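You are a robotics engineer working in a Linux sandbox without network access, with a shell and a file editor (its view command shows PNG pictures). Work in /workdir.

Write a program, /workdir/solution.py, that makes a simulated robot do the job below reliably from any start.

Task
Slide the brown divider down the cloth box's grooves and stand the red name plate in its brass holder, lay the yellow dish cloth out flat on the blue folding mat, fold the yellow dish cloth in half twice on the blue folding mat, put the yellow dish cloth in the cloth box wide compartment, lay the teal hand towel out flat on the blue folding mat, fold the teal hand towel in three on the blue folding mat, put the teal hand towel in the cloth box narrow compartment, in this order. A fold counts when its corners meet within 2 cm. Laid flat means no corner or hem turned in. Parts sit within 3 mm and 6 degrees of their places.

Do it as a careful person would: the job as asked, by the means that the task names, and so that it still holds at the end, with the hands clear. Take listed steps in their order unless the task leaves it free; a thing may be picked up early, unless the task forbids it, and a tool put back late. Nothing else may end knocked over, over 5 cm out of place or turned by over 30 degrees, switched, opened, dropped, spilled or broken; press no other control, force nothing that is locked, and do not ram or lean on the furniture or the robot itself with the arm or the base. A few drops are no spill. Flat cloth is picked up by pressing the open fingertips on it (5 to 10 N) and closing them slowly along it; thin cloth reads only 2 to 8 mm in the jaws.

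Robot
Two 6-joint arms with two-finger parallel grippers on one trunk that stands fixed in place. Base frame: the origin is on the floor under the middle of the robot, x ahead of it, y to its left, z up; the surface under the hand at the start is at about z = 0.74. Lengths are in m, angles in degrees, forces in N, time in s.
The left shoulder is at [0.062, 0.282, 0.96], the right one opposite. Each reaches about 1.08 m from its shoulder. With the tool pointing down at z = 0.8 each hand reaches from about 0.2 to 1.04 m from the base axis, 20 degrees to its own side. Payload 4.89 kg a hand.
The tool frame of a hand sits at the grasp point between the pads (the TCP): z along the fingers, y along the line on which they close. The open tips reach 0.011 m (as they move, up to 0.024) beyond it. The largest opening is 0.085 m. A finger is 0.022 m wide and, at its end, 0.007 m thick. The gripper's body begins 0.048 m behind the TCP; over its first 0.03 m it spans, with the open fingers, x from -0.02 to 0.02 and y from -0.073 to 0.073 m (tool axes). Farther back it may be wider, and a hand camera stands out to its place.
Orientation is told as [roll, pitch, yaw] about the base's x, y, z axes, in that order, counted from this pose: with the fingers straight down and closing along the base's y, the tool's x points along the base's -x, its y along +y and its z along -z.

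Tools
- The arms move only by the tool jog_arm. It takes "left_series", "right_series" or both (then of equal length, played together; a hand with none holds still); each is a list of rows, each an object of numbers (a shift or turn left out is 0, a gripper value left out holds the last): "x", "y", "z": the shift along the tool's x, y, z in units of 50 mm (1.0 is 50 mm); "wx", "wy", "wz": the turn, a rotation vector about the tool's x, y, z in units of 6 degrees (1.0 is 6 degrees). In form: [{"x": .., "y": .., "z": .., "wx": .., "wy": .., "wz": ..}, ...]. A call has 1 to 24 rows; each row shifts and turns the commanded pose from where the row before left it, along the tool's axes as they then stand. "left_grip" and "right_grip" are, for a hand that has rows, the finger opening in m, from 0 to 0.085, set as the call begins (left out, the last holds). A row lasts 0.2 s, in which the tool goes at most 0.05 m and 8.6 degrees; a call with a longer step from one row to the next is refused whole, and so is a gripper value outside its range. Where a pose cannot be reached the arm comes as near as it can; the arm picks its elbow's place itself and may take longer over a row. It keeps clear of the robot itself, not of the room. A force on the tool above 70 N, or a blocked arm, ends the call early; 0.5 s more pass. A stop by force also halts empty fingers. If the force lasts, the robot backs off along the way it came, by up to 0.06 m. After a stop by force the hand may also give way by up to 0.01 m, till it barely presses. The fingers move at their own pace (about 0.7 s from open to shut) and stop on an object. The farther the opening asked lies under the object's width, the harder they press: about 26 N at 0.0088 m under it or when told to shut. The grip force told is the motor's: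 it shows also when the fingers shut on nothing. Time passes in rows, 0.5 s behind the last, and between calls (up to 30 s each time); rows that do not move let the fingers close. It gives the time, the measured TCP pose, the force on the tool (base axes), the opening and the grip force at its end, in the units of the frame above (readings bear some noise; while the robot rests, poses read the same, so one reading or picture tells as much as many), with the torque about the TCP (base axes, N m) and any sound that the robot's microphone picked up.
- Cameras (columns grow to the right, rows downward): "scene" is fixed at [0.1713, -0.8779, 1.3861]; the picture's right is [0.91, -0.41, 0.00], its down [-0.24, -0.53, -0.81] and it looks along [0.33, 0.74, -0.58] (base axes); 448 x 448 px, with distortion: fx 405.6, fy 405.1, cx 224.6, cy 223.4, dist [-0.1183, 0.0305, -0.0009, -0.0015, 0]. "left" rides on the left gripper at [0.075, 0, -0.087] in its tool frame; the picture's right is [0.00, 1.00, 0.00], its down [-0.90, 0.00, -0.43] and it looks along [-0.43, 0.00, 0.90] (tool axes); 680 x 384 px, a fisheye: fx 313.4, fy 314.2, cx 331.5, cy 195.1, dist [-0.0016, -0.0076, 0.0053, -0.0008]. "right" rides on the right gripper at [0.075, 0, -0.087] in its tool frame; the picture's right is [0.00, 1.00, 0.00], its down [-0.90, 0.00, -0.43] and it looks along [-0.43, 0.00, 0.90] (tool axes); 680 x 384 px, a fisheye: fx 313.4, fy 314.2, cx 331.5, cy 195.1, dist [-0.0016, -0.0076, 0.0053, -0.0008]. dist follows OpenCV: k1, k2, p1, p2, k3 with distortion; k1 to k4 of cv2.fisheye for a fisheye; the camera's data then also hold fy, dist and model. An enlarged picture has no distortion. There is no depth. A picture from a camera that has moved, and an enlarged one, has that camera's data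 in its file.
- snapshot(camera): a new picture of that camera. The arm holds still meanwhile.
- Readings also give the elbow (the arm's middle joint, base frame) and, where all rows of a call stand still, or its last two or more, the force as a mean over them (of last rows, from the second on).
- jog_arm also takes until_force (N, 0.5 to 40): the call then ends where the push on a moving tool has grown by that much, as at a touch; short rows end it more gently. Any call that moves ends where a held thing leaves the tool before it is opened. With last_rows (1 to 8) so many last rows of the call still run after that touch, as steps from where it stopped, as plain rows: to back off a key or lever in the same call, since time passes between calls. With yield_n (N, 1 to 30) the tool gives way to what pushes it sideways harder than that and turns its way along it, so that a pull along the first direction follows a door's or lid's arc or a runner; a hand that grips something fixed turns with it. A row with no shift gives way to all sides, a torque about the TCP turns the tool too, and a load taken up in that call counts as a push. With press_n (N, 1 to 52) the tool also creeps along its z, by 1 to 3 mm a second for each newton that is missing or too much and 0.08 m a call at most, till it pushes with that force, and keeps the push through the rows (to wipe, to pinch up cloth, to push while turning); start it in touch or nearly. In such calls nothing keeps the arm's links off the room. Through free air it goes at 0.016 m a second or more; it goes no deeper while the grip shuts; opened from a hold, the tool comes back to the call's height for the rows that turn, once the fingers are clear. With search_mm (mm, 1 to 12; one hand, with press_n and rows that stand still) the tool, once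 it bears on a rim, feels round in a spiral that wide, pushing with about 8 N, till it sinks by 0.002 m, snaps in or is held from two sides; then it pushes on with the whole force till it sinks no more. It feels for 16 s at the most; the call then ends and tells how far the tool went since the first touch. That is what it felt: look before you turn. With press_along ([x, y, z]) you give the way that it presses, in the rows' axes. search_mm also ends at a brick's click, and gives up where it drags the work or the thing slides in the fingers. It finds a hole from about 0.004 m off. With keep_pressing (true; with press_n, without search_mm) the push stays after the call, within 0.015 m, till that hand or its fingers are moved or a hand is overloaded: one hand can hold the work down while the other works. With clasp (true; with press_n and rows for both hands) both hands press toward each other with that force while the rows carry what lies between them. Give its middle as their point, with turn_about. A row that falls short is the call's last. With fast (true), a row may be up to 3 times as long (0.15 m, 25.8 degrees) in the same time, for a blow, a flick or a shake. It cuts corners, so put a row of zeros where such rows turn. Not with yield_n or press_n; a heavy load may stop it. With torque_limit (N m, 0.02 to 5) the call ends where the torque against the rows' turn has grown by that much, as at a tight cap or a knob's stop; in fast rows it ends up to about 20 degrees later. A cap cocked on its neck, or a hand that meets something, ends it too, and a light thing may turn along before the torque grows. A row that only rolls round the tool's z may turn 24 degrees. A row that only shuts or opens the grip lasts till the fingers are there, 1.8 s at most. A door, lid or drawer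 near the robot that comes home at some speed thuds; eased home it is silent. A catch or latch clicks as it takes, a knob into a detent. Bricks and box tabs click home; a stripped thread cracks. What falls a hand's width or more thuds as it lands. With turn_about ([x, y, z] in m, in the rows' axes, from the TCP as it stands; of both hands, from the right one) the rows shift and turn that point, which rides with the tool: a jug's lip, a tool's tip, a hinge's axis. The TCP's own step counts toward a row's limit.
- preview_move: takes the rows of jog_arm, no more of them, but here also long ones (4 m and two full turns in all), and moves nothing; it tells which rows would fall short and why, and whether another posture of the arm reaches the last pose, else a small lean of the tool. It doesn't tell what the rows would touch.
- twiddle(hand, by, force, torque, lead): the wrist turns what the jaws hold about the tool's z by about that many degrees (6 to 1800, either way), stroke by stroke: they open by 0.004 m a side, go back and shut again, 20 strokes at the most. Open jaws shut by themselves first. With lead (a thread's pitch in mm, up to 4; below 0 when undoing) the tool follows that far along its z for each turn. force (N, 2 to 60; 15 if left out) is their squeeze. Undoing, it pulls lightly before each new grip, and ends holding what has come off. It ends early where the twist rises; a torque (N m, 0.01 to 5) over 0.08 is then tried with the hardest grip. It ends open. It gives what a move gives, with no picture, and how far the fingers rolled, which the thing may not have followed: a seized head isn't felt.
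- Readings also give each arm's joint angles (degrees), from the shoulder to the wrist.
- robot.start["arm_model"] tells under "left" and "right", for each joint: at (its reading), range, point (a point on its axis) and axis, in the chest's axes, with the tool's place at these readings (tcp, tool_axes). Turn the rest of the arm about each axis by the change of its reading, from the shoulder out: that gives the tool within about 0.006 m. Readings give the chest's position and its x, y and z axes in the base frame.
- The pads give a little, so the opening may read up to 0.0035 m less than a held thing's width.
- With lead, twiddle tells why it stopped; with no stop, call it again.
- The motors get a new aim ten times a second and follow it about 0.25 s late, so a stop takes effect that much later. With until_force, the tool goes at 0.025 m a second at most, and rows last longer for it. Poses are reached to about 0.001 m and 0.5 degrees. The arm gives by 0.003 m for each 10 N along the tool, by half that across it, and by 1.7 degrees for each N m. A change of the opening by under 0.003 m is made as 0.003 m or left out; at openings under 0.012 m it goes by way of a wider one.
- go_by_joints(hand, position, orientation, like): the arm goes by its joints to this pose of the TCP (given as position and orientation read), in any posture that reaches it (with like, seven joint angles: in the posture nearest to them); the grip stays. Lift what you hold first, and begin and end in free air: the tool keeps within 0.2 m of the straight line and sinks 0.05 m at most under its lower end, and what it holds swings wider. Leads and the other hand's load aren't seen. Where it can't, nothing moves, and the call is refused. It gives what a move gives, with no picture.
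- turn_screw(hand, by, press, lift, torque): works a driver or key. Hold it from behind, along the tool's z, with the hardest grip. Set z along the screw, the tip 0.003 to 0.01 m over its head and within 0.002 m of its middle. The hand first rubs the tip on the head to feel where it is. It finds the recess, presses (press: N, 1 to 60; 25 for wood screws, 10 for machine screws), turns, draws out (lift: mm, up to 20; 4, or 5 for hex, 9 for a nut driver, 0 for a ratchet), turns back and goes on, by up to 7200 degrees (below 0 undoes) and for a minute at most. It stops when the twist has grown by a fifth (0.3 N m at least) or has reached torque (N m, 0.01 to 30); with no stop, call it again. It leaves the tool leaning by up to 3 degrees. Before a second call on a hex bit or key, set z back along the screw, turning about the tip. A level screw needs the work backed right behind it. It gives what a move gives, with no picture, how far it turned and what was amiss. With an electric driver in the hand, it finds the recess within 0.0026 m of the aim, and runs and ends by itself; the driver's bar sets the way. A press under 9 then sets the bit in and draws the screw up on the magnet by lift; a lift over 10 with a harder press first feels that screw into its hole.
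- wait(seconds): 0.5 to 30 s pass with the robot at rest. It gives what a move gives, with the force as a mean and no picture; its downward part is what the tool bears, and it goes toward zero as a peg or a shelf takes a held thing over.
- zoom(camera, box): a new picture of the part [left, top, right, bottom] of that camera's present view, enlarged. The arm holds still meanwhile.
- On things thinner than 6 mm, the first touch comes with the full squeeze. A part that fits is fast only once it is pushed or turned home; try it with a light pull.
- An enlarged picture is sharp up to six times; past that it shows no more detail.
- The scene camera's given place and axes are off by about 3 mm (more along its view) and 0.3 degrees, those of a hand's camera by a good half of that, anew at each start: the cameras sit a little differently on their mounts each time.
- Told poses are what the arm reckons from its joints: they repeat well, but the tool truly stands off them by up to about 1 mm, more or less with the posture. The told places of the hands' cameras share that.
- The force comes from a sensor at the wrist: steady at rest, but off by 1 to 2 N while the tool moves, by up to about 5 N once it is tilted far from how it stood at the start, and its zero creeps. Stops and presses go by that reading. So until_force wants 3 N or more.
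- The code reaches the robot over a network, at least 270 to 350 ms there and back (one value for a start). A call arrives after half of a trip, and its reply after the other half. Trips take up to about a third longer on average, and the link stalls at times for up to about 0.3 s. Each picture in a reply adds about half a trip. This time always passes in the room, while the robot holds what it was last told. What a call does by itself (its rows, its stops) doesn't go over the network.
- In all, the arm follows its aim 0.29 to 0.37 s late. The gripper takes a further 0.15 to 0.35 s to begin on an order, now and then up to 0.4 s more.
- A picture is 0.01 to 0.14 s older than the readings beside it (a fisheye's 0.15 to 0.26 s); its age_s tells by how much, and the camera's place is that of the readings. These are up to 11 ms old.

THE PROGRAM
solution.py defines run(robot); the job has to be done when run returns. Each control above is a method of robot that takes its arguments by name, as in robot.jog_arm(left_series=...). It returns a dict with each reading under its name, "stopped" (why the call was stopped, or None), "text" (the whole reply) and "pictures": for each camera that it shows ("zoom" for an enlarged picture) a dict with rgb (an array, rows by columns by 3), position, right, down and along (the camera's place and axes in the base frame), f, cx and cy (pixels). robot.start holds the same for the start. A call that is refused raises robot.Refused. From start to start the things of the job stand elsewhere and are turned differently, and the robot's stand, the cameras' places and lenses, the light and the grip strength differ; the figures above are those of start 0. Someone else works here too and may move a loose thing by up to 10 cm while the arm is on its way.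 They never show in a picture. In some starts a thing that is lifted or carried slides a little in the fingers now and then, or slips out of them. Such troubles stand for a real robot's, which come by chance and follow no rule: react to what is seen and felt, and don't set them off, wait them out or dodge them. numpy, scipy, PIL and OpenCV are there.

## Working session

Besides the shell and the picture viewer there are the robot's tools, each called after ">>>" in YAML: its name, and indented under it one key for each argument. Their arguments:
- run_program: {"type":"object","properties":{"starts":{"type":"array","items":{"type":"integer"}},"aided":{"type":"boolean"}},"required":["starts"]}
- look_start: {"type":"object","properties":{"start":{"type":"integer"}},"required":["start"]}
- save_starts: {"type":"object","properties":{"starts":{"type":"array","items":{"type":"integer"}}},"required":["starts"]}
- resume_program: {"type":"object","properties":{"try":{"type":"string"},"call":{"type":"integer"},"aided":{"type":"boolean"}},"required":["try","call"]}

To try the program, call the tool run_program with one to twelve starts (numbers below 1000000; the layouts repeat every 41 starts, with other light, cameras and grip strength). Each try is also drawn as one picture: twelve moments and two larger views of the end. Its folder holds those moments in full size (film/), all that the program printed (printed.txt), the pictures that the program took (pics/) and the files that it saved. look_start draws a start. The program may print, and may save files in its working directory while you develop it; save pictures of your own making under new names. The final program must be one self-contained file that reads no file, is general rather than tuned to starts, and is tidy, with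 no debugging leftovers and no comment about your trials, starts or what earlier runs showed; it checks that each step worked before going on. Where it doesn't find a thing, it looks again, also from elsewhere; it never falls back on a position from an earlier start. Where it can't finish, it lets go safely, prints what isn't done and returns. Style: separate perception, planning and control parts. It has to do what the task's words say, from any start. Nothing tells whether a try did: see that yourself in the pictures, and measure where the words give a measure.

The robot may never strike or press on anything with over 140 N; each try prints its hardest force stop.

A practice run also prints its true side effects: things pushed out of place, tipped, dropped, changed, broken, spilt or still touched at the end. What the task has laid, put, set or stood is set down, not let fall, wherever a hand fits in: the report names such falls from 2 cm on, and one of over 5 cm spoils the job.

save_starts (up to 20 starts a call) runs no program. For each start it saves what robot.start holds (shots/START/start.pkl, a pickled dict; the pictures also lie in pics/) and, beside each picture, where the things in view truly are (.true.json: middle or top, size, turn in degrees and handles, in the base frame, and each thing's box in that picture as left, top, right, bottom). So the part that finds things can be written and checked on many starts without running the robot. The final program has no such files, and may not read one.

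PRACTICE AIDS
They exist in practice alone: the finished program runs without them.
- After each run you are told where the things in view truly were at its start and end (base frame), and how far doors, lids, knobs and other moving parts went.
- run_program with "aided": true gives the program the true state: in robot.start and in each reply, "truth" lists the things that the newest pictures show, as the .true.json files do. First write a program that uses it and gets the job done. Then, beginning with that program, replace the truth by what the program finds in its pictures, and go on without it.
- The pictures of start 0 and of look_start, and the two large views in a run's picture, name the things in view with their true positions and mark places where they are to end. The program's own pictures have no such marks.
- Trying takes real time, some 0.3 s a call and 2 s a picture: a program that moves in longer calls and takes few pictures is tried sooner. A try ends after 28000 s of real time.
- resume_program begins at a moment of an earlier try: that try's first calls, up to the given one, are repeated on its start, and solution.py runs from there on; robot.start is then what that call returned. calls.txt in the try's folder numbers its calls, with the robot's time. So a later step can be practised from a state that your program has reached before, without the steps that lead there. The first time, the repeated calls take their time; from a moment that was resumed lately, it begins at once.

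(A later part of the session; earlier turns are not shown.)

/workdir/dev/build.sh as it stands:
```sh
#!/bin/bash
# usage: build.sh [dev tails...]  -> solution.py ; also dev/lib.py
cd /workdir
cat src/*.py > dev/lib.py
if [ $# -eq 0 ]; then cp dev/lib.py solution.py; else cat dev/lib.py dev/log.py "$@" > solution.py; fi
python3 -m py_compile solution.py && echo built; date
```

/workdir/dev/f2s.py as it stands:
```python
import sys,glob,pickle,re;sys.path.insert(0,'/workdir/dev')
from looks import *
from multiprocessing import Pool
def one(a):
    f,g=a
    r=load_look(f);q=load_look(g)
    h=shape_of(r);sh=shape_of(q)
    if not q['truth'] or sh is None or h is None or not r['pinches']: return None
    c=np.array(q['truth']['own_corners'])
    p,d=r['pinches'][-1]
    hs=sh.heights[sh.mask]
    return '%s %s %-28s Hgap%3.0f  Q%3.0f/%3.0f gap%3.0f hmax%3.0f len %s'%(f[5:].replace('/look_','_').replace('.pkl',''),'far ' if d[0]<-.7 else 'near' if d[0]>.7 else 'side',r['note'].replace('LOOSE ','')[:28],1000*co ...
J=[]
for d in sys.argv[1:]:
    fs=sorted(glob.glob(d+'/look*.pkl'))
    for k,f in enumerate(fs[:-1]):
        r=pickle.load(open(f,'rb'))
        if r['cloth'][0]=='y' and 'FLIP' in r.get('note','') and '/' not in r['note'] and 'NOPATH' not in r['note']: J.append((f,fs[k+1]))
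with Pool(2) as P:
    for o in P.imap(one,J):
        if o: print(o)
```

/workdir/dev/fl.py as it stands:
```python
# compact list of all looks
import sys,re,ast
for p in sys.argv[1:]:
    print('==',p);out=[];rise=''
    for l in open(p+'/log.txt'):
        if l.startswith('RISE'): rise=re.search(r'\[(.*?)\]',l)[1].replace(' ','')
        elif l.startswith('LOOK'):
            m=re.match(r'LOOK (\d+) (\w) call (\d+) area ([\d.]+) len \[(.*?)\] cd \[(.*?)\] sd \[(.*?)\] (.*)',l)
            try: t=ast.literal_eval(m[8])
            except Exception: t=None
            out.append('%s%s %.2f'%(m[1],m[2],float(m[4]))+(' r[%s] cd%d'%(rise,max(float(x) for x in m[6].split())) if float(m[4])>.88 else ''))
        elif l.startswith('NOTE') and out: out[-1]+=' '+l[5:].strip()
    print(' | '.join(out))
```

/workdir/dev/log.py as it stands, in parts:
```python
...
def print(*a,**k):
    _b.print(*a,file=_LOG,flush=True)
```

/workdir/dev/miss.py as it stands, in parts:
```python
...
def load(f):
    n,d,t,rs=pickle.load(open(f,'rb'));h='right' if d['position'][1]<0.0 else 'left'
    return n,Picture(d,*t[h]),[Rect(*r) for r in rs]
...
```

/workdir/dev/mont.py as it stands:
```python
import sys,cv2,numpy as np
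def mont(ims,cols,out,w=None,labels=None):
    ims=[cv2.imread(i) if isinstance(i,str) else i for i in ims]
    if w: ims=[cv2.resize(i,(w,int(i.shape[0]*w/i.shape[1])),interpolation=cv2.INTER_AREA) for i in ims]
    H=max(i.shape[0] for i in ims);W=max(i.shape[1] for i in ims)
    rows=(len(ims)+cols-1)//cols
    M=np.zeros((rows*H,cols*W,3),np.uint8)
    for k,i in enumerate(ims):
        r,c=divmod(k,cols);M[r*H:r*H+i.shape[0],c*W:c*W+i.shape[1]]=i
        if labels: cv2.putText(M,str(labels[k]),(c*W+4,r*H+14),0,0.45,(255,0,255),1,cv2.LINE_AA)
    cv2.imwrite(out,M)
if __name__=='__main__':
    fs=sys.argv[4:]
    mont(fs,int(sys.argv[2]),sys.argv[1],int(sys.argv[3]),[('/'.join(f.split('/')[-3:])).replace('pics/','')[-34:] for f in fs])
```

>>> run_program:
  starts: [1,2,5,8,10,12,17,35,15,16,20,23]
  aided: true

```text
start 1: the program ran to its end; ended at 583 s after 277 calls; force stops 0; side effects: none; picture: runs/079_start1/film.png
truly, at the start (base frame, m): brown divider middle [0.774, -0.19, 0.768], turned -85.0 degrees; red name plate middle [0.833, -0.185, 0.781], turned -85.0 degrees; yellow dish cloth middle [0.484, 0.157, 0.757], its own corners [[0.466, 0.166, 0.741], [0.444, 0.1, 0.743], [0.569, 0.157, 0.741], [0.481, 0.259, 0.741]], 23% lying open; blue folding mat top [0.52, -0.13, 0.742], turned -90.0 degrees; cloth box wide compartment top [0.587, -0.48, 0.746], turned -90.0 degrees; teal hand towel middle [0.7, 0.173, 0.756], its own corners [[0.721, 0.269, 0.759], [0.763, 0.196, 0.741], [0.786, 0.088, 0.741], [0.601, 0.127, 0.742]], 38% lying open; cloth box narrow compartment top [0.433, -0.48, 0.746], turned -90.0 degrees; cloth box middle [0.535, -0.48, 0.758], turned -90.0 degrees; slotted rest middle [0.804, -0.187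, 0.749], turned -85.0 degrees
truly, at the end (base frame, m): brown divider middle [0.774, -0.19, 0.768], turned -85.0 degrees; red name plate middle [0.833, -0.185, 0.781], turned -85.0 degrees; yellow dish cloth middle [0.615, -0.047, 0.748], its own corners [[0.68, 0.013, 0.746], [0.661, -0.006, 0.743], [0.692, 0.018, 0.759], [0.684, 0.019, 0.743]], 27% lying open; blue folding mat top [0.52, -0.13, 0.742], turned -90.0 degrees; cloth box wide compartment top [0.587, -0.48, 0.746], turned -90.0 degrees; teal hand towel middle [0.7, 0.173, 0.756], its own corners [[0.721, 0.269, 0.759], [0.763, 0.196, 0.741], [0.786, 0.088, 0.741], [0.601, 0.127, 0.742]], 38% lying open; cloth box narrow compartment top [0.433, -0.48, 0.746], turned -90.0 degrees; slotted rest middle [0.804, -0.187, 0.749], turned -85.0 degrees
FAILED

start 2: the program ran to its end; ended at 667 s after 328 calls; force stops 0; side effects: none; picture: runs/079_start2/film.png
truly, at the start (base frame, m): brown divider middle [0.935, -0.202, 0.768], turned -84.0 degrees; red name plate middle [0.994, -0.196, 0.781], turned -84.0 degrees; yellow dish cloth middle [0.603, 0.25, 0.759], its own corners [[0.589, 0.253, 0.741], [0.593, 0.186, 0.741], [0.683, 0.245, 0.741], [0.572, 0.336, 0.741]], 21% lying open; blue folding mat top [0.67, -0.08, 0.742], turned -90.0 degrees; cloth box wide compartment top [0.738, -0.43, 0.746], turned -90.0 degrees; teal hand towel middle [0.812, 0.205, 0.752], its own corners [[0.891, 0.285, 0.773], [0.884, 0.178, 0.741], [0.848, 0.086, 0.743], [0.694, 0.232, 0.742]], 44% lying open; cloth box narrow compartment top [0.584, -0.43, 0.746], turned -90.0 degrees; cloth box middle [0.685, -0.43, 0.758], turned -90.0 degrees
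truly, at the end (base frame, m): brown divider middle [0.935, -0.202, 0.768], turned -84.0 degrees; red name plate middle [0.994, -0.196, 0.781], turned -84.0 degrees; yellow dish cloth middle [0.688, -0.102, 0.744], its own corners [[0.816, 0.045, 0.743], [0.532, 0.021, 0.751], [0.57, -0.26, 0.75], [0.831, -0.226, 0.743]], 94% lying open; blue folding mat top [0.67, -0.08, 0.742], turned -90.0 degrees; cloth box wide compartment top [0.738, -0.43, 0.746], turned -90.0 degrees; teal hand towel middle [0.812, 0.205, 0.752], its own corners [[0.891, 0.285, 0.773], [0.884, 0.178, 0.741], [0.848, 0.086, 0.743], [0.694, 0.232, 0.742]], 44% lying open; cloth box narrow compartment top [0.584, -0.43, 0.746], turned -90.0 degrees
truly, parts that move: broom cupboard door turns from 0 (shut) to 108 (open) degrees: 0 at the start, 0 to 0 on the way, 0 at the end
FAILED

start 5: the program ran to its end; ended at 666 s after 329 calls; force stops 0; side effects: none; picture: runs/079_start5/film.png
truly, at the start (base frame, m): brown divider middle [0.912, -0.01, 0.768], turned -105.0 degrees; red name plate middle [0.97, -0.026, 0.781], turned -105.0 degrees; yellow dish cloth middle [0.588, 0.305, 0.759], its own corners [[0.575, 0.319, 0.741], [0.546, 0.243, 0.743], [0.653, 0.286, 0.741], [0.567, 0.398, 0.741]], 23% lying open; blue folding mat top [0.67, 0.02, 0.742], turned -90.0 degrees; cloth box wide compartment top [0.738, -0.33, 0.746], turned -90.0 degrees; teal hand towel middle [0.805, 0.332, 0.752], its own corners [[0.843, 0.42, 0.762], [0.876, 0.336, 0.741], [0.869, 0.218, 0.743], [0.71, 0.331, 0.742]], 40% lying open; cloth box narrow compartment top [0.584, -0.33, 0.746], turned -90.0 degrees; cloth box middle [0.685, -0.33, 0.758], turned -90.0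 degrees; slotted rest middle [0.941, -0.018, 0.749], turned -105.0 degrees
truly, at the end (base frame, m): brown divider middle [0.912, -0.01, 0.768], turned -105.0 degrees; red name plate middle [0.97, -0.026, 0.781], turned -105.0 degrees; yellow dish cloth middle [0.589, 0.087, 0.748], its own corners [[0.535, 0.151, 0.781], [0.535, 0.134, 0.748], [0.524, 0.152, 0.748], [0.524, 0.147, 0.745]], 26% lying open; blue folding mat top [0.67, 0.02, 0.742], turned -90.0 degrees; cloth box wide compartment top [0.738, -0.33, 0.746], turned -90.0 degrees; teal hand towel middle [0.813, 0.332, 0.751], its own corners [[0.837, 0.421, 0.767], [0.886, 0.348, 0.741], [0.88, 0.207, 0.741], [0.76, 0.309, 0.763]], 39% lying open; cloth box narrow compartment top [0.584, -0.33, 0.746], turned -90.0 degrees; cloth box middle [0.685, -0.33, 0.758], turned -90.0 degrees; slotted rest middle [0.941, -0.018, 0.749], turned -105.0 degrees
FAILED

start 8: the program ran to its end; ended at 546 s after 268 calls; force stops 0; side effects: none; picture: runs/079_start8/film.png
truly, at the start (base frame, m): brown divider middle [0.778, -0.01, 0.768], turned -101.0 degrees; red name plate middle [0.836, -0.022, 0.781], turned -101.0 degrees; yellow dish cloth middle [0.464, 0.339, 0.758], its own corners [[0.44, 0.352, 0.742], [0.445, 0.272, 0.742], [0.525, 0.312, 0.741], [0.449, 0.438, 0.743]], 26% lying open; blue folding mat top [0.52, 0.02, 0.742], turned -90.0 degrees; cloth box wide compartment top [0.587, -0.33, 0.746], turned -90.0 degrees; teal hand towel middle [0.724, 0.315, 0.751], its own corners [[0.783, 0.433, 0.741], [0.807, 0.295, 0.741], [0.774, 0.198, 0.741], [0.61, 0.273, 0.741]], 48% lying open; cloth box narrow compartment top [0.433, -0.33, 0.746], turned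 -90.0 degrees; cloth box middle [0.535, -0.33, 0.758], turned -90.0 degrees; slotted rest middle [0.807, -0.016, 0.749], turned -101.0 degrees
truly, at the end (base frame, m): brown divider middle [0.778, -0.01, 0.768], turned -101.0 degrees; red name plate middle [0.836, -0.022, 0.781], turned -101.0 degrees; yellow dish cloth middle [0.447, 0.086, 0.747], its own corners [[0.389, 0.156, 0.754], [0.38, 0.148, 0.743], [0.377, 0.144, 0.744], [0.377, 0.15, 0.745]], 25% lying open; blue folding mat top [0.52, 0.02, 0.742], turned -90.0 degrees; cloth box wide compartment top [0.587, -0.33, 0.746], turned -90.0 degrees; teal hand towel middle [0.724, 0.315, 0.751], its own corners [[0.783, 0.433, 0.741], [0.807, 0.295, 0.741], [0.774, 0.198, 0.741], [0.61, 0.273, 0.741]], 48% lying open; cloth box narrow compartment top [0.433, -0.33, 0.746], turned -90.0 degrees; cloth box middle [0.535, -0.33, 0.758], turned -90.0 degrees; slotted rest middle [0.807, -0.016, 0.749], turned -101.0 degrees
FAILED

start 10: the program ran to its end; ended at 632 s after 325 calls; force stops 1, the hardest at 86 N; side effects: none; picture: runs/079_start10/film.png
truly, at the start (base frame, m): brown divider middle [0.89, -0.24, 0.768], turned -78.0 degrees; red name plate middle [0.948, -0.227, 0.781], turned -78.0 degrees; yellow dish cloth middle [0.542, 0.169, 0.758], its own corners [[0.509, 0.177, 0.741], [0.522, 0.103, 0.741], [0.607, 0.163, 0.741], [0.497, 0.255, 0.741]], 27% lying open; blue folding mat top [0.62, -0.13, 0.742], turned -90.0 degrees; cloth box wide compartment top [0.688, -0.48, 0.746], turned -90.0 degrees; teal hand towel middle [0.755, 0.181, 0.753], its own corners [[0.821, 0.256, 0.769], [0.831, 0.164, 0.741], [0.796, 0.063, 0.745], [0.633, 0.168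, 0.744]], 43% lying open; cloth box narrow compartment top [0.534, -0.48, 0.746], turned -90.0 degrees; cloth box middle [0.635, -0.48, 0.758], turned -90.0 degrees
truly, at the end (base frame, m): brown divider middle [0.89, -0.24, 0.768], turned -78.0 degrees; red name plate middle [0.948, -0.227, 0.781], turned -78.0 degrees; yellow dish cloth middle [0.597, -0.095, 0.75], its own corners [[0.504, -0.254, 0.753], [0.72, -0.199, 0.743], [0.587, 0.035, 0.751], [0.611, -0.06, 0.751]], 56% lying open; blue folding mat top [0.62, -0.13, 0.742], turned -90.0 degrees; cloth box wide compartment top [0.688, -0.48, 0.746], turned -90.0 degrees; teal hand towel middle [0.591, 0.136, 0.754], its own corners [[0.513, 0.044, 0.744], [0.642, 0.224, 0.741], [0.676, 0.165, 0.743], [0.607, 0.066, 0.758]], 29% lying open; cloth box narrow compartment top [0.534, -0.48, 0.746], turned -90.0 degrees; slotted rest middle [0.919, -0.234, 0.749], turned -78.0 degrees
FAILED

start 12: the program ran to its end; ended at 680 s after 307 calls; force stops 0; side effects: none; picture: runs/079_start12/film.png
truly, at the start (base frame, m): brown divider middle [0.808, -0.116, 0.768], turned -100.0 degrees; red name plate middle [0.867, -0.126, 0.781], turned -100.0 degrees; yellow dish cloth middle [0.509, 0.216, 0.758], its own corners [[0.483, 0.225, 0.741], [0.497, 0.145, 0.743], [0.55, 0.218, 0.741], [0.48, 0.315, 0.741]], 27% lying open; blue folding mat top [0.57, -0.13, 0.742], turned -90.0 degrees; cloth box wide compartment top [0.638, -0.48, 0.746], turned -90.0 degrees; teal hand towel middle [0.75, 0.147, 0.752], its own corners [[0.802, 0.275, 0.741], [0.84, 0.135, 0.741], [0.791, 0.028, 0.742], [0.613, 0.142, 0.743]], 51% lying open; cloth box narrow compartment top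 [0.484, -0.48, 0.746], turned -90.0 degrees; cloth box middle [0.585, -0.48, 0.758], turned -90.0 degrees
truly, at the end (base frame, m): brown divider middle [0.808, -0.116, 0.768], turned -100.0 degrees; red name plate middle [0.867, -0.126, 0.781], turned -100.0 degrees; yellow dish cloth middle [0.565, -0.126, 0.744], its own corners [[0.723, -0.245, 0.75], [0.684, 0.036, 0.743], [0.405, -0.009, 0.75], [0.466, -0.262, 0.743]], 96% lying open; blue folding mat top [0.57, -0.13, 0.742], turned -90.0 degrees; cloth box wide compartment top [0.638, -0.48, 0.746], turned -90.0 degrees; teal hand towel middle [0.75, 0.147, 0.752], its own corners [[0.802, 0.275, 0.741], [0.84, 0.135, 0.741], [0.791, 0.028, 0.742], [0.613, 0.142, 0.743]], 51% lying open; cloth box narrow compartment top [0.484, -0.48, 0.746], turned -90.0 degrees
truly, parts that move: broom cupboard door turns from 0 (shut) to 108 (open) degrees: 0 at the start, 0 to 0 on the way, 0 at the end
FAILED

start 17: the program ran to its end; ended at 592 s after 290 calls; force stops 0; side effects: none; picture: runs/079_start17/film.png
truly, at the start (base frame, m): brown divider middle [0.89, -0.248, 0.768], turned -91.0 degrees; red name plate middle [0.95, -0.248, 0.781], turned -91.0 degrees; yellow dish cloth middle [0.609, 0.177, 0.758], its own corners [[0.587, 0.185, 0.741], [0.597, 0.119, 0.741], [0.644, 0.171, 0.741], [0.604, 0.275, 0.742]], 25% lying open; blue folding mat top [0.67, -0.13, 0.742], turned -90.0 degrees; cloth box wide compartment top [0.737, -0.48, 0.746], turned -90.0 degrees; teal hand towel middle [0.86, 0.166, 0.755], its own corners [[0.894, 0.255, 0.765], [0.931, 0.177, 0.741], [0.938, 0.064, 0.741], [0.764, 0.152, 0.741]], 38% lying open; cloth box narrow compartment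 top [0.583, -0.48, 0.746], turned -90.0 degrees; cloth box middle [0.685, -0.48, 0.758], turned -90.0 degrees
truly, at the end (base frame, m): brown divider middle [0.89, -0.248, 0.768], turned -91.0 degrees; red name plate middle [0.95, -0.248, 0.781], turned -91.0 degrees; yellow dish cloth middle [0.679, -0.055, 0.746], its own corners [[0.811, -0.001, 0.743], [0.545, 0.003, 0.745], [0.55, 0.019, 0.748], [0.817, 0.005, 0.743]], 47% lying open; blue folding mat top [0.67, -0.13, 0.742], turned -90.0 degrees; cloth box wide compartment top [0.737, -0.48, 0.746], turned -90.0 degrees; teal hand towel middle [0.86, 0.166, 0.755], its own corners [[0.894, 0.255, 0.765], [0.931, 0.177, 0.741], [0.938, 0.064, 0.741], [0.764, 0.152, 0.741]], 38% lying open; cloth box narrow compartment top [0.583, -0.48, 0.746], turned -90.0 degrees
FAILED

start 35: the program ran to its end; ended at 772 s after 385 calls; force stops 0; side effects: none; picture: runs/079_start35/film.png
truly, at the start (base frame, m): brown divider middle [0.793, -0.173, 0.768], turned -108.0 degrees; red name plate middle [0.85, -0.191, 0.781], turned -108.0 degrees; yellow dish cloth middle [0.455, 0.345, 0.758], its own corners [[0.431, 0.34, 0.742], [0.461, 0.269, 0.746], [0.531, 0.342, 0.741], [0.387, 0.414, 0.742]], 26% lying open; blue folding mat top [0.52, -0.03, 0.742], turned -90.0 degrees; cloth box wide compartment top [0.588, -0.38, 0.746], turned -90.0 degrees; teal hand towel middle [0.675, 0.277, 0.752], its own corners [[0.659, 0.411, 0.741], [0.749, 0.295, 0.741], [0.752, 0.161, 0.745], [0.595, 0.272, 0.741]], 42% lying open; cloth box narrow compartment top [0.434, -0.38, 0.746], turned -90.0 degrees; cloth box middle [0.535, -0.38, 0.758], turned -90.0 degrees; slotted rest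 middle [0.822, -0.182, 0.749], turned -108.0 degrees
truly, at the end (base frame, m): brown divider middle [0.793, -0.173, 0.768], turned -108.0 degrees; red name plate middle [0.85, -0.191, 0.781], turned -108.0 degrees; yellow dish cloth middle [0.439, 0.045, 0.749], its own corners [[0.371, 0.109, 0.743], [0.375, 0.109, 0.748], [0.373, 0.103, 0.759], [0.375, 0.114, 0.763]], 25% lying open; blue folding mat top [0.52, -0.03, 0.742], turned -90.0 degrees; cloth box wide compartment top [0.588, -0.38, 0.746], turned -90.0 degrees; teal hand towel middle [0.675, 0.277, 0.752], its own corners [[0.659, 0.411, 0.741], [0.749, 0.295, 0.741], [0.752, 0.161, 0.745], [0.595, 0.272, 0.741]], 42% lying open; cloth box narrow compartment top [0.434, -0.38, 0.746], turned -90.0 degrees; cloth box middle [0.535, -0.38, 0.758], turned -90.0 degrees
truly, parts that move: broom cupboard door turns from 0 (shut) to 108 (open) degrees: 0 at the start, 0 to 0 on the way, 0 at the end
FAILED

start 15: the program ran to its end; ended at 775 s after 394 calls; force stops 0; side effects: none; picture: runs/079_start15/film.png
truly, at the start (base frame, m): brown divider middle [0.897, -0.043, 0.768], turned -99.0 degrees; red name plate middle [0.956, -0.053, 0.781], turned -99.0 degrees; yellow dish cloth middle [0.604, 0.373, 0.759], its own corners [[0.575, 0.387, 0.741], [0.58, 0.303, 0.747], [0.661, 0.351, 0.741], [0.6, 0.488, 0.744]], 27% lying open; blue folding mat top [0.67, 0.02, 0.742], turned -90.0 degrees; cloth box wide compartment top [0.737, -0.33, 0.746], turned -90.0 degrees; teal hand towel middle [0.825, 0.358, 0.754], its own corners [[0.909, 0.399, 0.766], [0.888, 0.319, 0.741], [0.845, 0.237, 0.759], [0.698, 0.373, 0.744]], 42% lying open; cloth box narrow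 compartment top [0.583, -0.33, 0.746], turned -90.0 degrees; cloth box middle [0.685, -0.33, 0.758], turned -90.0 degrees
truly, at the end (base frame, m): brown divider middle [0.897, -0.043, 0.768], turned -99.0 degrees; red name plate middle [0.956, -0.053, 0.781], turned -99.0 degrees; yellow dish cloth middle [0.59, 0.087, 0.747], its own corners [[0.528, 0.159, 0.755], [0.522, 0.153, 0.759], [0.523, 0.152, 0.743], [0.531, 0.157, 0.745]], 26% lying open; blue folding mat top [0.67, 0.02, 0.742], turned -90.0 degrees; cloth box wide compartment top [0.737, -0.33, 0.746], turned -90.0 degrees; teal hand towel middle [0.825, 0.358, 0.754], its own corners [[0.909, 0.399, 0.766], [0.888, 0.319, 0.741], [0.845, 0.237, 0.759], [0.698, 0.373, 0.744]], 42% lying open; cloth box narrow compartment top [0.583, -0.33, 0.746], turned -90.0 degrees; cloth box middle [0.685, -0.33, 0.758], turned -90.0 degrees; slotted rest middle [0.926, -0.048, 0.749], turned -99.0 degrees
truly, parts that move: broom cupboard door turns from 0 (shut) to 108 (open) degrees: 0 at the start, 0 to 0 on the way, 0 at the end
FAILED

start 16: the program ran to its end; ended at 629 s after 314 calls; force stops 0; side effects: none; picture: runs/079_start16/film.png
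truly, at the start (base frame, m): brown divider middle [0.796, -0.121, 0.768], turned -85.0 degrees; red name plate middle [0.856, -0.115, 0.781], turned -85.0 degrees; yellow dish cloth middle [0.479, 0.261, 0.76], its own corners [[0.456, 0.268, 0.741], [0.475, 0.191, 0.744], [0.548, 0.264, 0.741], [0.439, 0.358, 0.741]], 25% lying open; blue folding mat top [0.57, -0.03, 0.742], turned -90.0 degrees; cloth box wide compartment top [0.637, -0.38, 0.746], turned -90.0 degrees; teal hand towel middle [0.75, 0.245, 0.751], its own corners [[0.802, 0.373, 0.741], [0.844, 0.238, 0.741], [0.794, 0.113, 0.741], [0.612, 0.24, 0.741]], 54% lying open; cloth box narrow compartment top [0.483, -0.38, 0.746], turned -90.0 degrees; cloth box middle [0.585, -0.38, 0.758], turned -90.0 degrees; slotted rest middle [0.826, -0.118, 0.749], turned -85.0 degrees
truly, at the end (base frame, m): brown divider middle [0.796, -0.121, 0.768], turned -85.0 degrees; red name plate middle [0.856, -0.115, 0.781], turned -85.0 degrees; yellow dish cloth middle [0.486, 0.039, 0.748], its own corners [[0.422, 0.097, 0.745], [0.426, 0.1, 0.759], [0.425, 0.102, 0.781], [0.421, 0.105, 0.743]], 25% lying open; blue folding mat top [0.57, -0.03, 0.742], turned -90.0 degrees; cloth box wide compartment top [0.637, -0.38, 0.746], turned -90.0 degrees; teal hand towel middle [0.75, 0.245, 0.751], its own corners [[0.802, 0.373, 0.741], [0.844, 0.238, 0.741], [0.794, 0.113, 0.741], [0.612, 0.24, 0.741]], 54% lying open; cloth box narrow compartment top [0.483, -0.38, 0.746], turned -90.0 degrees; cloth box middle [0.585, -0.38, 0.758], turned -90.0 degrees; slotted rest middle [0.826, -0.118, 0.749], turned -85.0 degrees
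FAILED

start 20: the program ran to its end; ended at 685 s after 343 calls; force stops 0; side effects: none; picture: runs/079_start20/film.png
truly, at the start (base frame, m): brown divider middle [0.917, -0.104, 0.768], turned -72.0 degrees; red name plate middle [0.974, -0.085, 0.781], turned -72.0 degrees; yellow dish cloth middle [0.633, 0.374, 0.758], its own corners [[0.606, 0.379, 0.741], [0.613, 0.308, 0.741], [0.703, 0.37, 0.741], [0.589, 0.466, 0.743]], 26% lying open; blue folding mat top [0.67, 0.02, 0.742], turned -90.0 degrees; cloth box wide compartment top [0.737, -0.33, 0.746], turned -90.0 degrees; teal hand towel middle [0.85, 0.324, 0.752], its own corners [[0.9, 0.445, 0.741], [0.919, 0.304, 0.741], [0.915, 0.216, 0.746], [0.754, 0.264, 0.741]], 44% lying open; cloth box narrow compartment top [0.583, -0.33, 0.746], turned -90.0 degrees; cloth box middle [0.685, -0.33, 0.758], turned -90.0 degrees
truly, at the end (base frame, m): brown divider middle [0.917, -0.104, 0.768], turned -72.0 degrees; red name plate middle [0.974, -0.085, 0.781], turned -72.0 degrees; yellow dish cloth middle [0.591, 0.086, 0.747], its own corners [[0.522, 0.155, 0.743], [0.528, 0.156, 0.757], [0.521, 0.151, 0.751], [0.525, 0.153, 0.745]], 26% lying open; blue folding mat top [0.67, 0.02, 0.742], turned -90.0 degrees; cloth box wide compartment top [0.737, -0.33, 0.746], turned -90.0 degrees; teal hand towel middle [0.85, 0.324, 0.752], its own corners [[0.9, 0.445, 0.741], [0.919, 0.304, 0.741], [0.915, 0.216, 0.746], [0.754, 0.264, 0.741]], 44% lying open; cloth box narrow compartment top [0.583, -0.33, 0.746], turned -90.0 degrees; cloth box middle [0.685, -0.33, 0.758], turned -90.0 degrees; slotted rest middle [0.945, -0.095, 0.749], turned -72.0 degrees
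truly, parts that move: broom cupboard door turns from 0 (shut) to 108 (open) degrees: 0 at the start, 0 to 0 on the way, 0 at the end
FAILED

start 23: the program ran to its end; ended at 641 s after 317 calls; force stops 1, the hardest at 70 N; side effects: none; picture: runs/079_start23/film.png
truly, at the start (base frame, m): brown divider middle [0.85, -0.161, 0.768], turned -82.0 degrees; red name plate middle [0.91, -0.153, 0.781], turned -82.0 degrees; yellow dish cloth middle [0.539, 0.176, 0.76], its own corners [[0.512, 0.187, 0.741], [0.521, 0.106, 0.741], [0.595, 0.177, 0.742], [0.498, 0.27, 0.741]], 25% lying open; blue folding mat top [0.62, -0.13, 0.742], turned -90.0 degrees; cloth box wide compartment top [0.687, -0.48, 0.746], turned -90.0 degrees; teal hand towel middle [0.738, 0.227, 0.753], its own corners [[0.802, 0.298, 0.767], [0.808, 0.206, 0.741], [0.782, 0.111, 0.741], [0.615, 0.209, 0.743]], 41% lying open; cloth box narrow compartment top [0.533, -0.48, 0.746], turned -90.0 degrees; cloth box middle [0.635, -0.48, 0.758], turned -90.0 degrees; slotted rest middle [0.88, -0.157, 0.749], turned -82.0 degrees
truly, at the end (base frame, m): brown divider middle [0.85, -0.161, 0.768], turned -82.0 degrees; red name plate middle [0.91, -0.153, 0.781], turned -82.0 degrees; yellow dish cloth middle [0.566, -0.184, 0.76], its own corners [[0.506, -0.229, 0.743], [0.555, -0.291, 0.757], [0.554, -0.211, 0.768], [0.574, -0.024, 0.758]], 49% lying open; blue folding mat top [0.62, -0.13, 0.742], turned -90.0 degrees; cloth box wide compartment top [0.687, -0.48, 0.746], turned -90.0 degrees; teal hand towel middle [0.602, -0.233, 0.752], its own corners [[0.63, -0.325, 0.741], [0.574, -0.115, 0.743], [0.638, -0.32, 0.76], [0.625, -0.129, 0.749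]], 35% lying open; cloth box narrow compartment top [0.533, -0.48, 0.746], turned -90.0 degrees; slotted rest middle [0.88, -0.157, 0.749], turned -82.0 degrees; cloth box middle [0.635, -0.48, 0.758], turned -90.0 degrees
FAILED
```

```bash
cd /workdir; dev/build.sh; python3 dev/fl.py runs/079* 2>&1; python3 dev/f1s.py runs/079*; python3 dev/f2s.py runs/079*
```

```text
built
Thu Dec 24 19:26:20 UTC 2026
== runs/079_start1
0y 0.20 !NOPATH l1.9 !LOST | 1y 0.21 l4.0/r8.0 l2.4/r0.0 | 2y 0.39 l3.2/r4.0 l3.5/r5.1 | 3y 0.47 l2.4/r2.4 l1.6/r4.0 | 4y 0.80 l2.9/r2.9 l1.6/r1.6 | 5y 0.99 r[3,3,11,2] cd13 s l1.6 | 6y 0.99 r[4,5,6,2] cd4 FLIP l2.4/r5.1 l1.6/r3.5 | 7y 0.48 FLIP l3.2 !PINCH | 8y 0.48 FLIP l6.4 l2.4 | 9y 0.24 TOP s l4.0 | 10y 0.24 TOP s l5.1 | 11y 0.25 OK
== runs/079_start10
0y 0.24 | 1y 0.25 l3.1/r4.1 l10.5/r2.7 | 2y 0.50 | 3t 0.24 CLEAR l3.7/r3.1 | 4y 0.21 | 5t 0.36 CLEAR l3.7/r6.1 | 6y 0.36 l2.7/r4.1 l2.0/r3.1 | 7y 0.44 | 8t 0.29 CLEAR l4.4/r2.7 | 9y 0.27 | 10t 0.42 CLEAR l2.7/r2.7 | 11y 0.15 | 12t 0.29 | 13t 0.29 CLEAR l7.5/r2.7 | 14y 0.20 l6.1/r3.1 l4.1/r3.7 | 15y 0.47 | 16t 0.28 CLEAR l3.1/r2.7 | 17y 0.45 | 18t 0.37 CLEAR l2.4/r4.1 | 19y 0.52
== runs/079_start12
0y 0.25 l2.7/r3.2 l1.7/r2.1 | 1y 0.80 l3.2/r3.2 l1.7/r2.1 | 2y 1.02 r[6,2,1,3] cd3 FLIP l3.6/r2.7 l2.1/r2.1 | 3y 0.51 FLIP l6.3 l2.3 | 4y 0.24 OK UNFOLD l2.7/r3.6 | 5y 0.18 r8.0 r3.2 | 6y 0.37 l4.8/r5.3 l3.2/r6.3 | 7y 0.29 l6.3/r3.6 l8.4/r4.8 | 8y 0.76 l2.3/r8.4 l7.1/r0.0 | 9y 0.76 l4.0/r2.1 l2.1/r0.0 | 10y 0.96 r[7,9,0,12] cd16 s r2.1 | 11y 0.98 r[6,6,3,6] cd18
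== runs/079_start15
0y 0.24 | 1y 0.24 l2.6 l1.3 | 2y 0.50 l4.8/r0.0 r4.8 !LOST | 3y 0.44 l3.2/r2.6 l8.3/r1.9 | 4y 0.71 l9.0/r5.1 l1.6/r1.9 | 5y 1.01 r[4,0,4,3] cd5 FLIP l2.6/r7.7 l1.6/r1.6 | 6y 0.50 FLIP l6.7 l4.5 | 7y 0.25 OK UNFOLD l3.8/r4.8 l0.0/r0.0 | 8y 0.50 l3.2/r10.2 l1.6/r3.8 | 9y 0.53 l4.8/r5.1 l1.6/r9.6 | 10y 0.98 r[14,4,4,5] cd19 s r1.9 | 11y 1.01 r[4,7,1,3] cd5 l4.5/r3.2 l1.6/r1.9 | 12y 1.00 r[4,5,6,3] cd3 FLIP l5.1/r4.5 l1.6/r1.6 | 13y 0.50 FLIP l9.6 l6.7 | 14y 0.23 TOP s l2.6 | 15y 0.24 OK
== runs/079_start16
0y 0.23 | 1y 0.23 l2.9/r4.0 l1.6/r3.6 | 2y 0.69 l2.9/r3.6 l1.6/r1.6 | 3y 1.01 r[3,6,7,3] cd7 FLIP l2.9/r2.9 l1.6/r1.6 | 4y 0.50 FLIP l6.7 l2.4 | 5y 0.25 OK UNFOLD l2.9/r2.4 l0.0/r0.0 | 6y 0.50 l4.3/r4.0 l1.6/r1.6 | 7y 0.85 l2.9/r3.2 l1.6/r1.6 | 8y 0.98 r[7,7,3,5] cd4 FLIP l2.4/r2.9 l1.6/r1.6 | 9y 0.50 FLIP l6.5 l2.4 | 10y 0.25 TOP s l10.3 | 11y 0.24 TOP s l3.2 | 12y 0.24 BAD
== runs/079_start17
0y 0.23 l3.6/r3.9 l1.6/r5.2 | 1y 0.73 l2.9/r3.6 l1.6/r1.6 | 2y 1.00 r[5,0,2,4] cd3 FLIP l4.7/r3.1 l1.6/r1.6 | 3y 0.51 FLIP l4.7 l2.9 | 4y 0.25 OK UNFOLD l3.1/r2.1 l2.3/r0.0 | 5y 0.50 l3.6/r3.1 l1.6/r0.0 | 6y 0.84 l4.7/r2.9 l1.6/r1.6 | 7y 1.00 r[3,6,4,3] cd3 FLIP l3.1/r2.9 l1.6/r1.6 | 8y 0.50 FLIP l4.4 !PINCH | 9y 0.47 FLIP r3.1 !PINCH | 10y 0.46 BAD
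== runs/079_start2
0y 0.18 l2.9/r2.9 l2.0/r6.5 | 1y 0.63 l0.0/r4.0 l4.9 l2.3/r1.6 | 2y 0.95 r[3,3,10,7] cd6 FIX | 3y 0.95 r[3,4,6,6] cd5 FIX FIX | 4y 0.95 r[3,2,3,6] cd4 l2.9/r2.3 l1.6/r1.6 | 5y 1.00 r[1,3,1,3] cd6 FLIP l2.9/r2.3 l1.6/r1.6 | 6y 0.51 FLIP l6.8 l4.3 | 7y 0.25 TOP s l2.3 | 8y 0.25 OK UNFOLD l2.9/r2.0 l0.0/r0.0 | 9y 0.56 l2.9/r2.3 l2.0/r2.3 | 10y 0.83 l3.6/r3.2 l0.0/r2.0 | 11y 0.95 r[8,11,2,7] cd6 FIX FIX | 12y 0.96 r[7,8,1,5] cd5 FIX | 13y 0.95 r[8,11,2,6] cd5
== runs/079_start20
0y 0.23 l2.7 l1.6 | 1y 0.58 l2.7/r2.4 l0.0/r1.6 | 2y 0.96 r[3,0,2,20] cd9 FIX FIX | 3y 0.97 r[0,-1,0,9] cd5 FIX FIX | 4y 0.99 r[0,0,1,3] cd5 l3.2/r2.7 l1.6/r1.6 | 5y 1.01 r[4,2,1,3] cd2 FLIP l2.4/r2.4 l1.6/r2.0 | 6y 0.50 FLIP l5.6 l2.4 | 7y 0.25 OK UNFOLD l2.7/r6.0 l0.0/r2.0 | 8y 0.50 l3.6/r4.4 l0.0/r1.6 | 9y 0.84 l3.6/r2.7 l1.6/r1.6 | 10y 1.00 r[4,4,5,4] cd4 FLIP l3.2/r2.7 l1.6/r2.0 | 11y 0.51 FLIP l6.4 l2.4 | 12y 0.24 OK
== runs/079_start23
0y 0.23 | 1y 0.23 l9.6/r7.7 l1.9/r3.5 | 2y 0.50 | 3t 0.19 CLEAR l3.5/r4.8 | 4y 0.23 | 5t 0.21 CLEAR l3.5/r2.9 | 6y 0.25 l3.8/r4.8 l3.5/r1.6 | 7y 0.46 | 8t 0.40 CLEAR l3.5/r3.5 | 9y 0.48 l3.5/r5.1 l2.9/r3.2 | 10y 0.72 | 11t 0.29 CLEAR l10.9/r4.5 | 12y 0.36 | 13t 0.32 CLEAR l6.7/r4.5 | 14y 0.15 | 15t 0.21 CLEAR l4.5/r2.6 | 16y 0.10 r8.3 r0.0 | 17y 0.46
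== runs/079_start35
0y 0.22 l2.0/r3.7 l2.0/r8.2 | 1y 0.67 l3.1/r8.2 l1.7/r1.7 | 2y 1.01 r[3,5,3,1] cd4 FLIP l2.7/r2.4 l1.7/r1.7 | 3y 0.51 FLIP l6.1 l2.4 | 4y 0.25 OK UNFOLD l3.1/r3.7 l0.0/r0.0 | 5y 0.52 l2.4/r9.5 l2.0/r2.4 | 6y 0.89 r[8,22,2,4] cd10 l2.7/r4.8 l2.4/r2.4 | 7y 0.96 r[13,4,3,10] cd4 FIX FIX | 8y 0.94 r[11,5,2,12] cd4 l2.4/r9.5 l1.7/r2.0 | 9y 0.99 r[9,7,9,2] cd4 l9.2/r3.1 l1.7/r1.7 | 10y 1.00 r[4,6,7,4] cd7 FLIP l4.1/r2.7 l1.7/r2.0 | 11y 0.50 FLIP l6.5 l3.1 | 12y 0.25 TOP s l4.4 | 13y 0.24 TOP s l2.7 | 14y 0.23 BAD
== runs/079_start5
0y 0.20 | 1y 0.20 l2.9/r2.9 l2.9/r0.0 | 2y 0.44 l2.4/r4.3 !LOST | 3y 0.76 l2.4/r2.9 l0.0/r1.7 | 4y 0.98 r[2,10,4,3] cd13 s r1.7 | 5y 0.99 r[2,7,3,3] cd5 FLIP l4.3/r2.9 l3.1/r1.7 | 6y 0.49 FLIP l4.1 !PINCH | 7y 0.47 BAD UNFOLD l1.9/r2.9 l0.0/r0.0 | 8y 0.87 l3.1/r3.1 l1.7/r1.7 | 9y 1.02 r[1,11,8,5] cd17 s r1.7 | 10y 1.03 r[0,7,4,4] cd5 FLIP l2.9/r2.9 l1.9/r1.7 | 11y 0.50 FLIP l7.9 l4.8 | 12y 0.24 TOP s l3.6 | 13y 0.24 TOP s l3.1 | 14y 0.24 BAD
== runs/079_start8
0y 0.23 l3.2/r8.0 l1.7/r2.3 | 1y 0.72 l2.7/r2.3 l1.7/r1.7 | 2y 1.01 r[4,0,4,6] cd5 FLIP l2.7/r3.6 l1.7/r2.3 | 3y 0.49 FLIP l3.6 !PINCH | 4y 0.47 BAD UNFOLD l3.2/r4.0 l0.0/r3.6 | 5y 0.85 l2.7/r8.0 l2.1/r1.7 | 6y 1.02 r[3,10,3,5] cd8 l3.2/r2.7 l1.7/r1.7 | 7y 1.01 r[1,4,4,5] cd6 FLIP l2.7/r2.3 l2.1/r1.7 | 8y 0.50 FLIP l6.1 l2.7 | 9y 0.24 OK
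079_start1_06    FLIP l2.4/r5.1 l1.6/r3.5     zpinched  2  1 zother  5 13 | Hgap 18 d 11 14 ztop 12 14 ids[3, 0]
079_start12_02   FLIP l3.6/r2.7 l2.1/r2.1     zpinched 10  4 zother  3  1 | Hgap 12 d  6  7 ztop  6  3 ids[0, 1]
079_start15_05   FLIP l2.6/r7.7 l1.6/r1.6     zpinched  1  1 zother  1  8 | Hgap 29 d  6  7 ztop  5 10 ids[3, 2]
079_start15_12   FLIP l5.1/r4.5 l1.6/r1.6     zpinched  4 15 zother  6  1 | Hgap 11 d 14 19 ztop  9  6 ids[3, 0]
079_start16_03   FLIP l2.9/r2.9 l1.6/r1.6     zpinched  5 10 zother  5 12 | Hgap  5 d  5  7 ztop  6  9 ids[0, 1]
079_start16_08   FLIP l2.4/r2.9 l1.6/r1.6     zpinched 15  4 zother  8  6 | Hgap  7 d 17  6 ztop  3  8 ids[0, 1]
079_start17_02   FLIP l4.7/r3.1 l1.6/r1.6     zpinched 11  1 zother  4  6 | Hgap  8 d 12  3 ztop  6  3 ids[0, 1]
079_start17_07   FLIP l3.1/r2.9 l1.6/r1.6     zpinched  4  6 zother  8  8 | Hgap 19 d 13  6 ztop 13  7 ids[2, 3]
079_start2_05    FLIP l2.9/r2.3 l1.6/r1.6     zpinched  1  3 zother  1  1 | Hgap  9 d 17  6 ztop 18  4 ids[0, 1]
079_start20_05   FLIP l2.4/r2.4 l1.6/r2.0     zpinched  9  1 zother  5  1 | Hgap  9 d  7  9 ztop  2  5 ids[3, 2]
079_start20_10   FLIP l3.2/r2.7 l1.6/r2.0     zpinched  7  1 zother  8  1 | Hgap  6 d  8  8 ztop  3  8 ids[3, 2]
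079_start35_02   FLIP l2.7/r2.4 l1.7/r1.7     zpinched  5 10 zother  1  6 | Hgap  8 d  2  6 ztop  2  2 ids[1, 0]
079_start35_10   FLIP l4.1/r2.7 l1.7/r2.0     zpinched  4  8 zother  3  1 | Hgap 12 d  9 18 ztop  6 19 ids[1, 2]
079_start5_05    FLIP l4.3/r2.9 l3.1/r1.7     zpinched  1 14 zother  1  8 | Hgap 24 d 15 25 ztop 13 21 ids[0, 1]
079_start5_10    FLIP l2.9/r2.9 l1.9/r1.7     zpinched  3  6 zother 10  7 | Hgap 10 d 14 10 ztop 19 13 ids[2, 1]
079_start8_02    FLIP l2.7/r3.6 l1.7/r2.3     zpinched  8  3 zother  5  5 | Hgap 23 d 11 74 ztop  6  9 ids[0, 1]
079_start8_07    FLIP l2.7/r2.3 l2.1/r1.7     zpinched  2  3 zother  9  9 | Hgap 11 d  6 15 ztop  7 19 ids[2, 3]
079_start1_07 side FLIP l3.2 !PINCH             Hgap 18  Q278/278 gap291 hmax 16 len [287. 133. 273. 145.]
079_start1_08 side FLIP l6.4 l2.4               Hgap 17  Q 32/ 21 gap 17 hmax 23 len [139. 140. 134. 145.]
079_start12_03 side FLIP l6.3 l2.3               Hgap 12  Q 15/  6 gap  7 hmax 18 len [140. 142. 141. 139.]
079_start15_06 side FLIP l6.7 l4.5               Hgap 29  Q 14/ 10 gap 13 hmax 16 len [139. 142. 145. 148.]
079_start15_13 side FLIP l9.6 l6.7               Hgap 11  Q 32/ 18 gap 29 hmax 24 len [144. 142. 128. 140.]
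079_start16_04 side FLIP l6.7 l2.4               Hgap  5  Q 10/  6 gap 10 hmax 15 len [141. 144. 141. 144.]
079_start16_09 side FLIP l6.5 l2.4               Hgap  7  Q 20/  9 gap  7 hmax 21 len [140. 143. 139. 142.]
079_start17_03 side FLIP l4.7 l2.9               Hgap  8  Q 12/  6 gap  8 hmax 17 len [141. 141. 140. 144.]
079_start17_08 side FLIP l4.4 !PINCH             Hgap 19  Q284/284 gap277 hmax 20 len [281. 142. 271. 140.]
079_start17_09 side FLIP r3.1 !PINCH             Hgap 31  Q272/272 gap271 hmax 19 len [277. 143. 251. 143.]
079_start2_06 side FLIP l6.8 l4.3               Hgap  9  Q 17/  9 gap 11 hmax 21 len [138. 141. 140. 146.]
079_start20_06 side FLIP l5.6 l2.4               Hgap  9  Q 13/  4 gap  8 hmax 16 len [141. 144. 139. 142.]
079_start20_11 side FLIP l6.4 l2.4               Hgap  6  Q 15/  9 gap  9 hmax 16 len [139. 143. 139. 142.]
079_start35_03 side FLIP l6.1 l2.4               Hgap  8  Q  8/  4 gap  8 hmax 15 len [140. 142. 141. 146.]
079_start35_11 side FLIP l6.5 l3.1               Hgap 12  Q 41/ 20 gap 21 hmax 27 len [145. 143. 137. 142.]
079_start5_06 side FLIP l4.1 !PINCH             Hgap 24  Q271/271 gap293 hmax 16 len [288. 144. 257. 142.]
079_start5_11 side FLIP l7.9 l4.8               Hgap 10  Q 42/ 29 gap 28 hmax 33 len [142. 142. 130. 145.]
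079_start8_03 side FLIP l3.6 !PINCH             Hgap 23  Q270/270 gap298 hmax 15 len [291. 139. 262. 146.]
079_start8_08 side FLIP l6.1 l2.7               Hgap 11  Q 20/ 17 gap 14 hmax 22 len [137. 146. 141. 141.]
```

```bash
cd /workdir; python3 - <<'E'
import json,glob,pickle,numpy as np,re,collections
seen=collections.defaultdict(list)
for d in glob.glob('runs/*_start*'):
    s=int(d.split('start')[1])%41
    fs=sorted(glob.glob(d+'/look_0[0-3].pkl'))
    if len(fs)>1:
        try:
            c=''.join(pickle.load(open(f,'rb'))['cloth'][0] for f in fs);seen[s].append(d[5:8]+c)
        except Exception: pass
rows=[]
for s in range(41):
    T={}
    for f in glob.glob(f'shots/{s}/pics/*.true.json'):
        j=json.load(open(f));j=j if isinstance(j,list) else j.get('things',j)
        for t in j: T[t['name']]=t
    y,t=T.get('yellow dish cloth'),T.get('teal hand towel')
    if not y or not t: print(s,'missing');continue
    c=np.array(t['own_corners']);m=np.array(y['middle'])
    k=np.argmin(np.linalg.norm(c[:,:2]-m[:2],axis=1))
    rows.append((round(1000*np.linalg.norm(c[k,:2]-m[:2])),s,round(c[k,2]*1000-740),sorted(seen[s])[-6:]))
for r in sorted(rows): print(*r)
E
python3 dev/looks.py 10 192 runs/079_start10 runs/079_start23
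```

```text
Traceback (most recent call last):
  File "<stdin>", line 18, in <module>
KeyError: 'middle'
```

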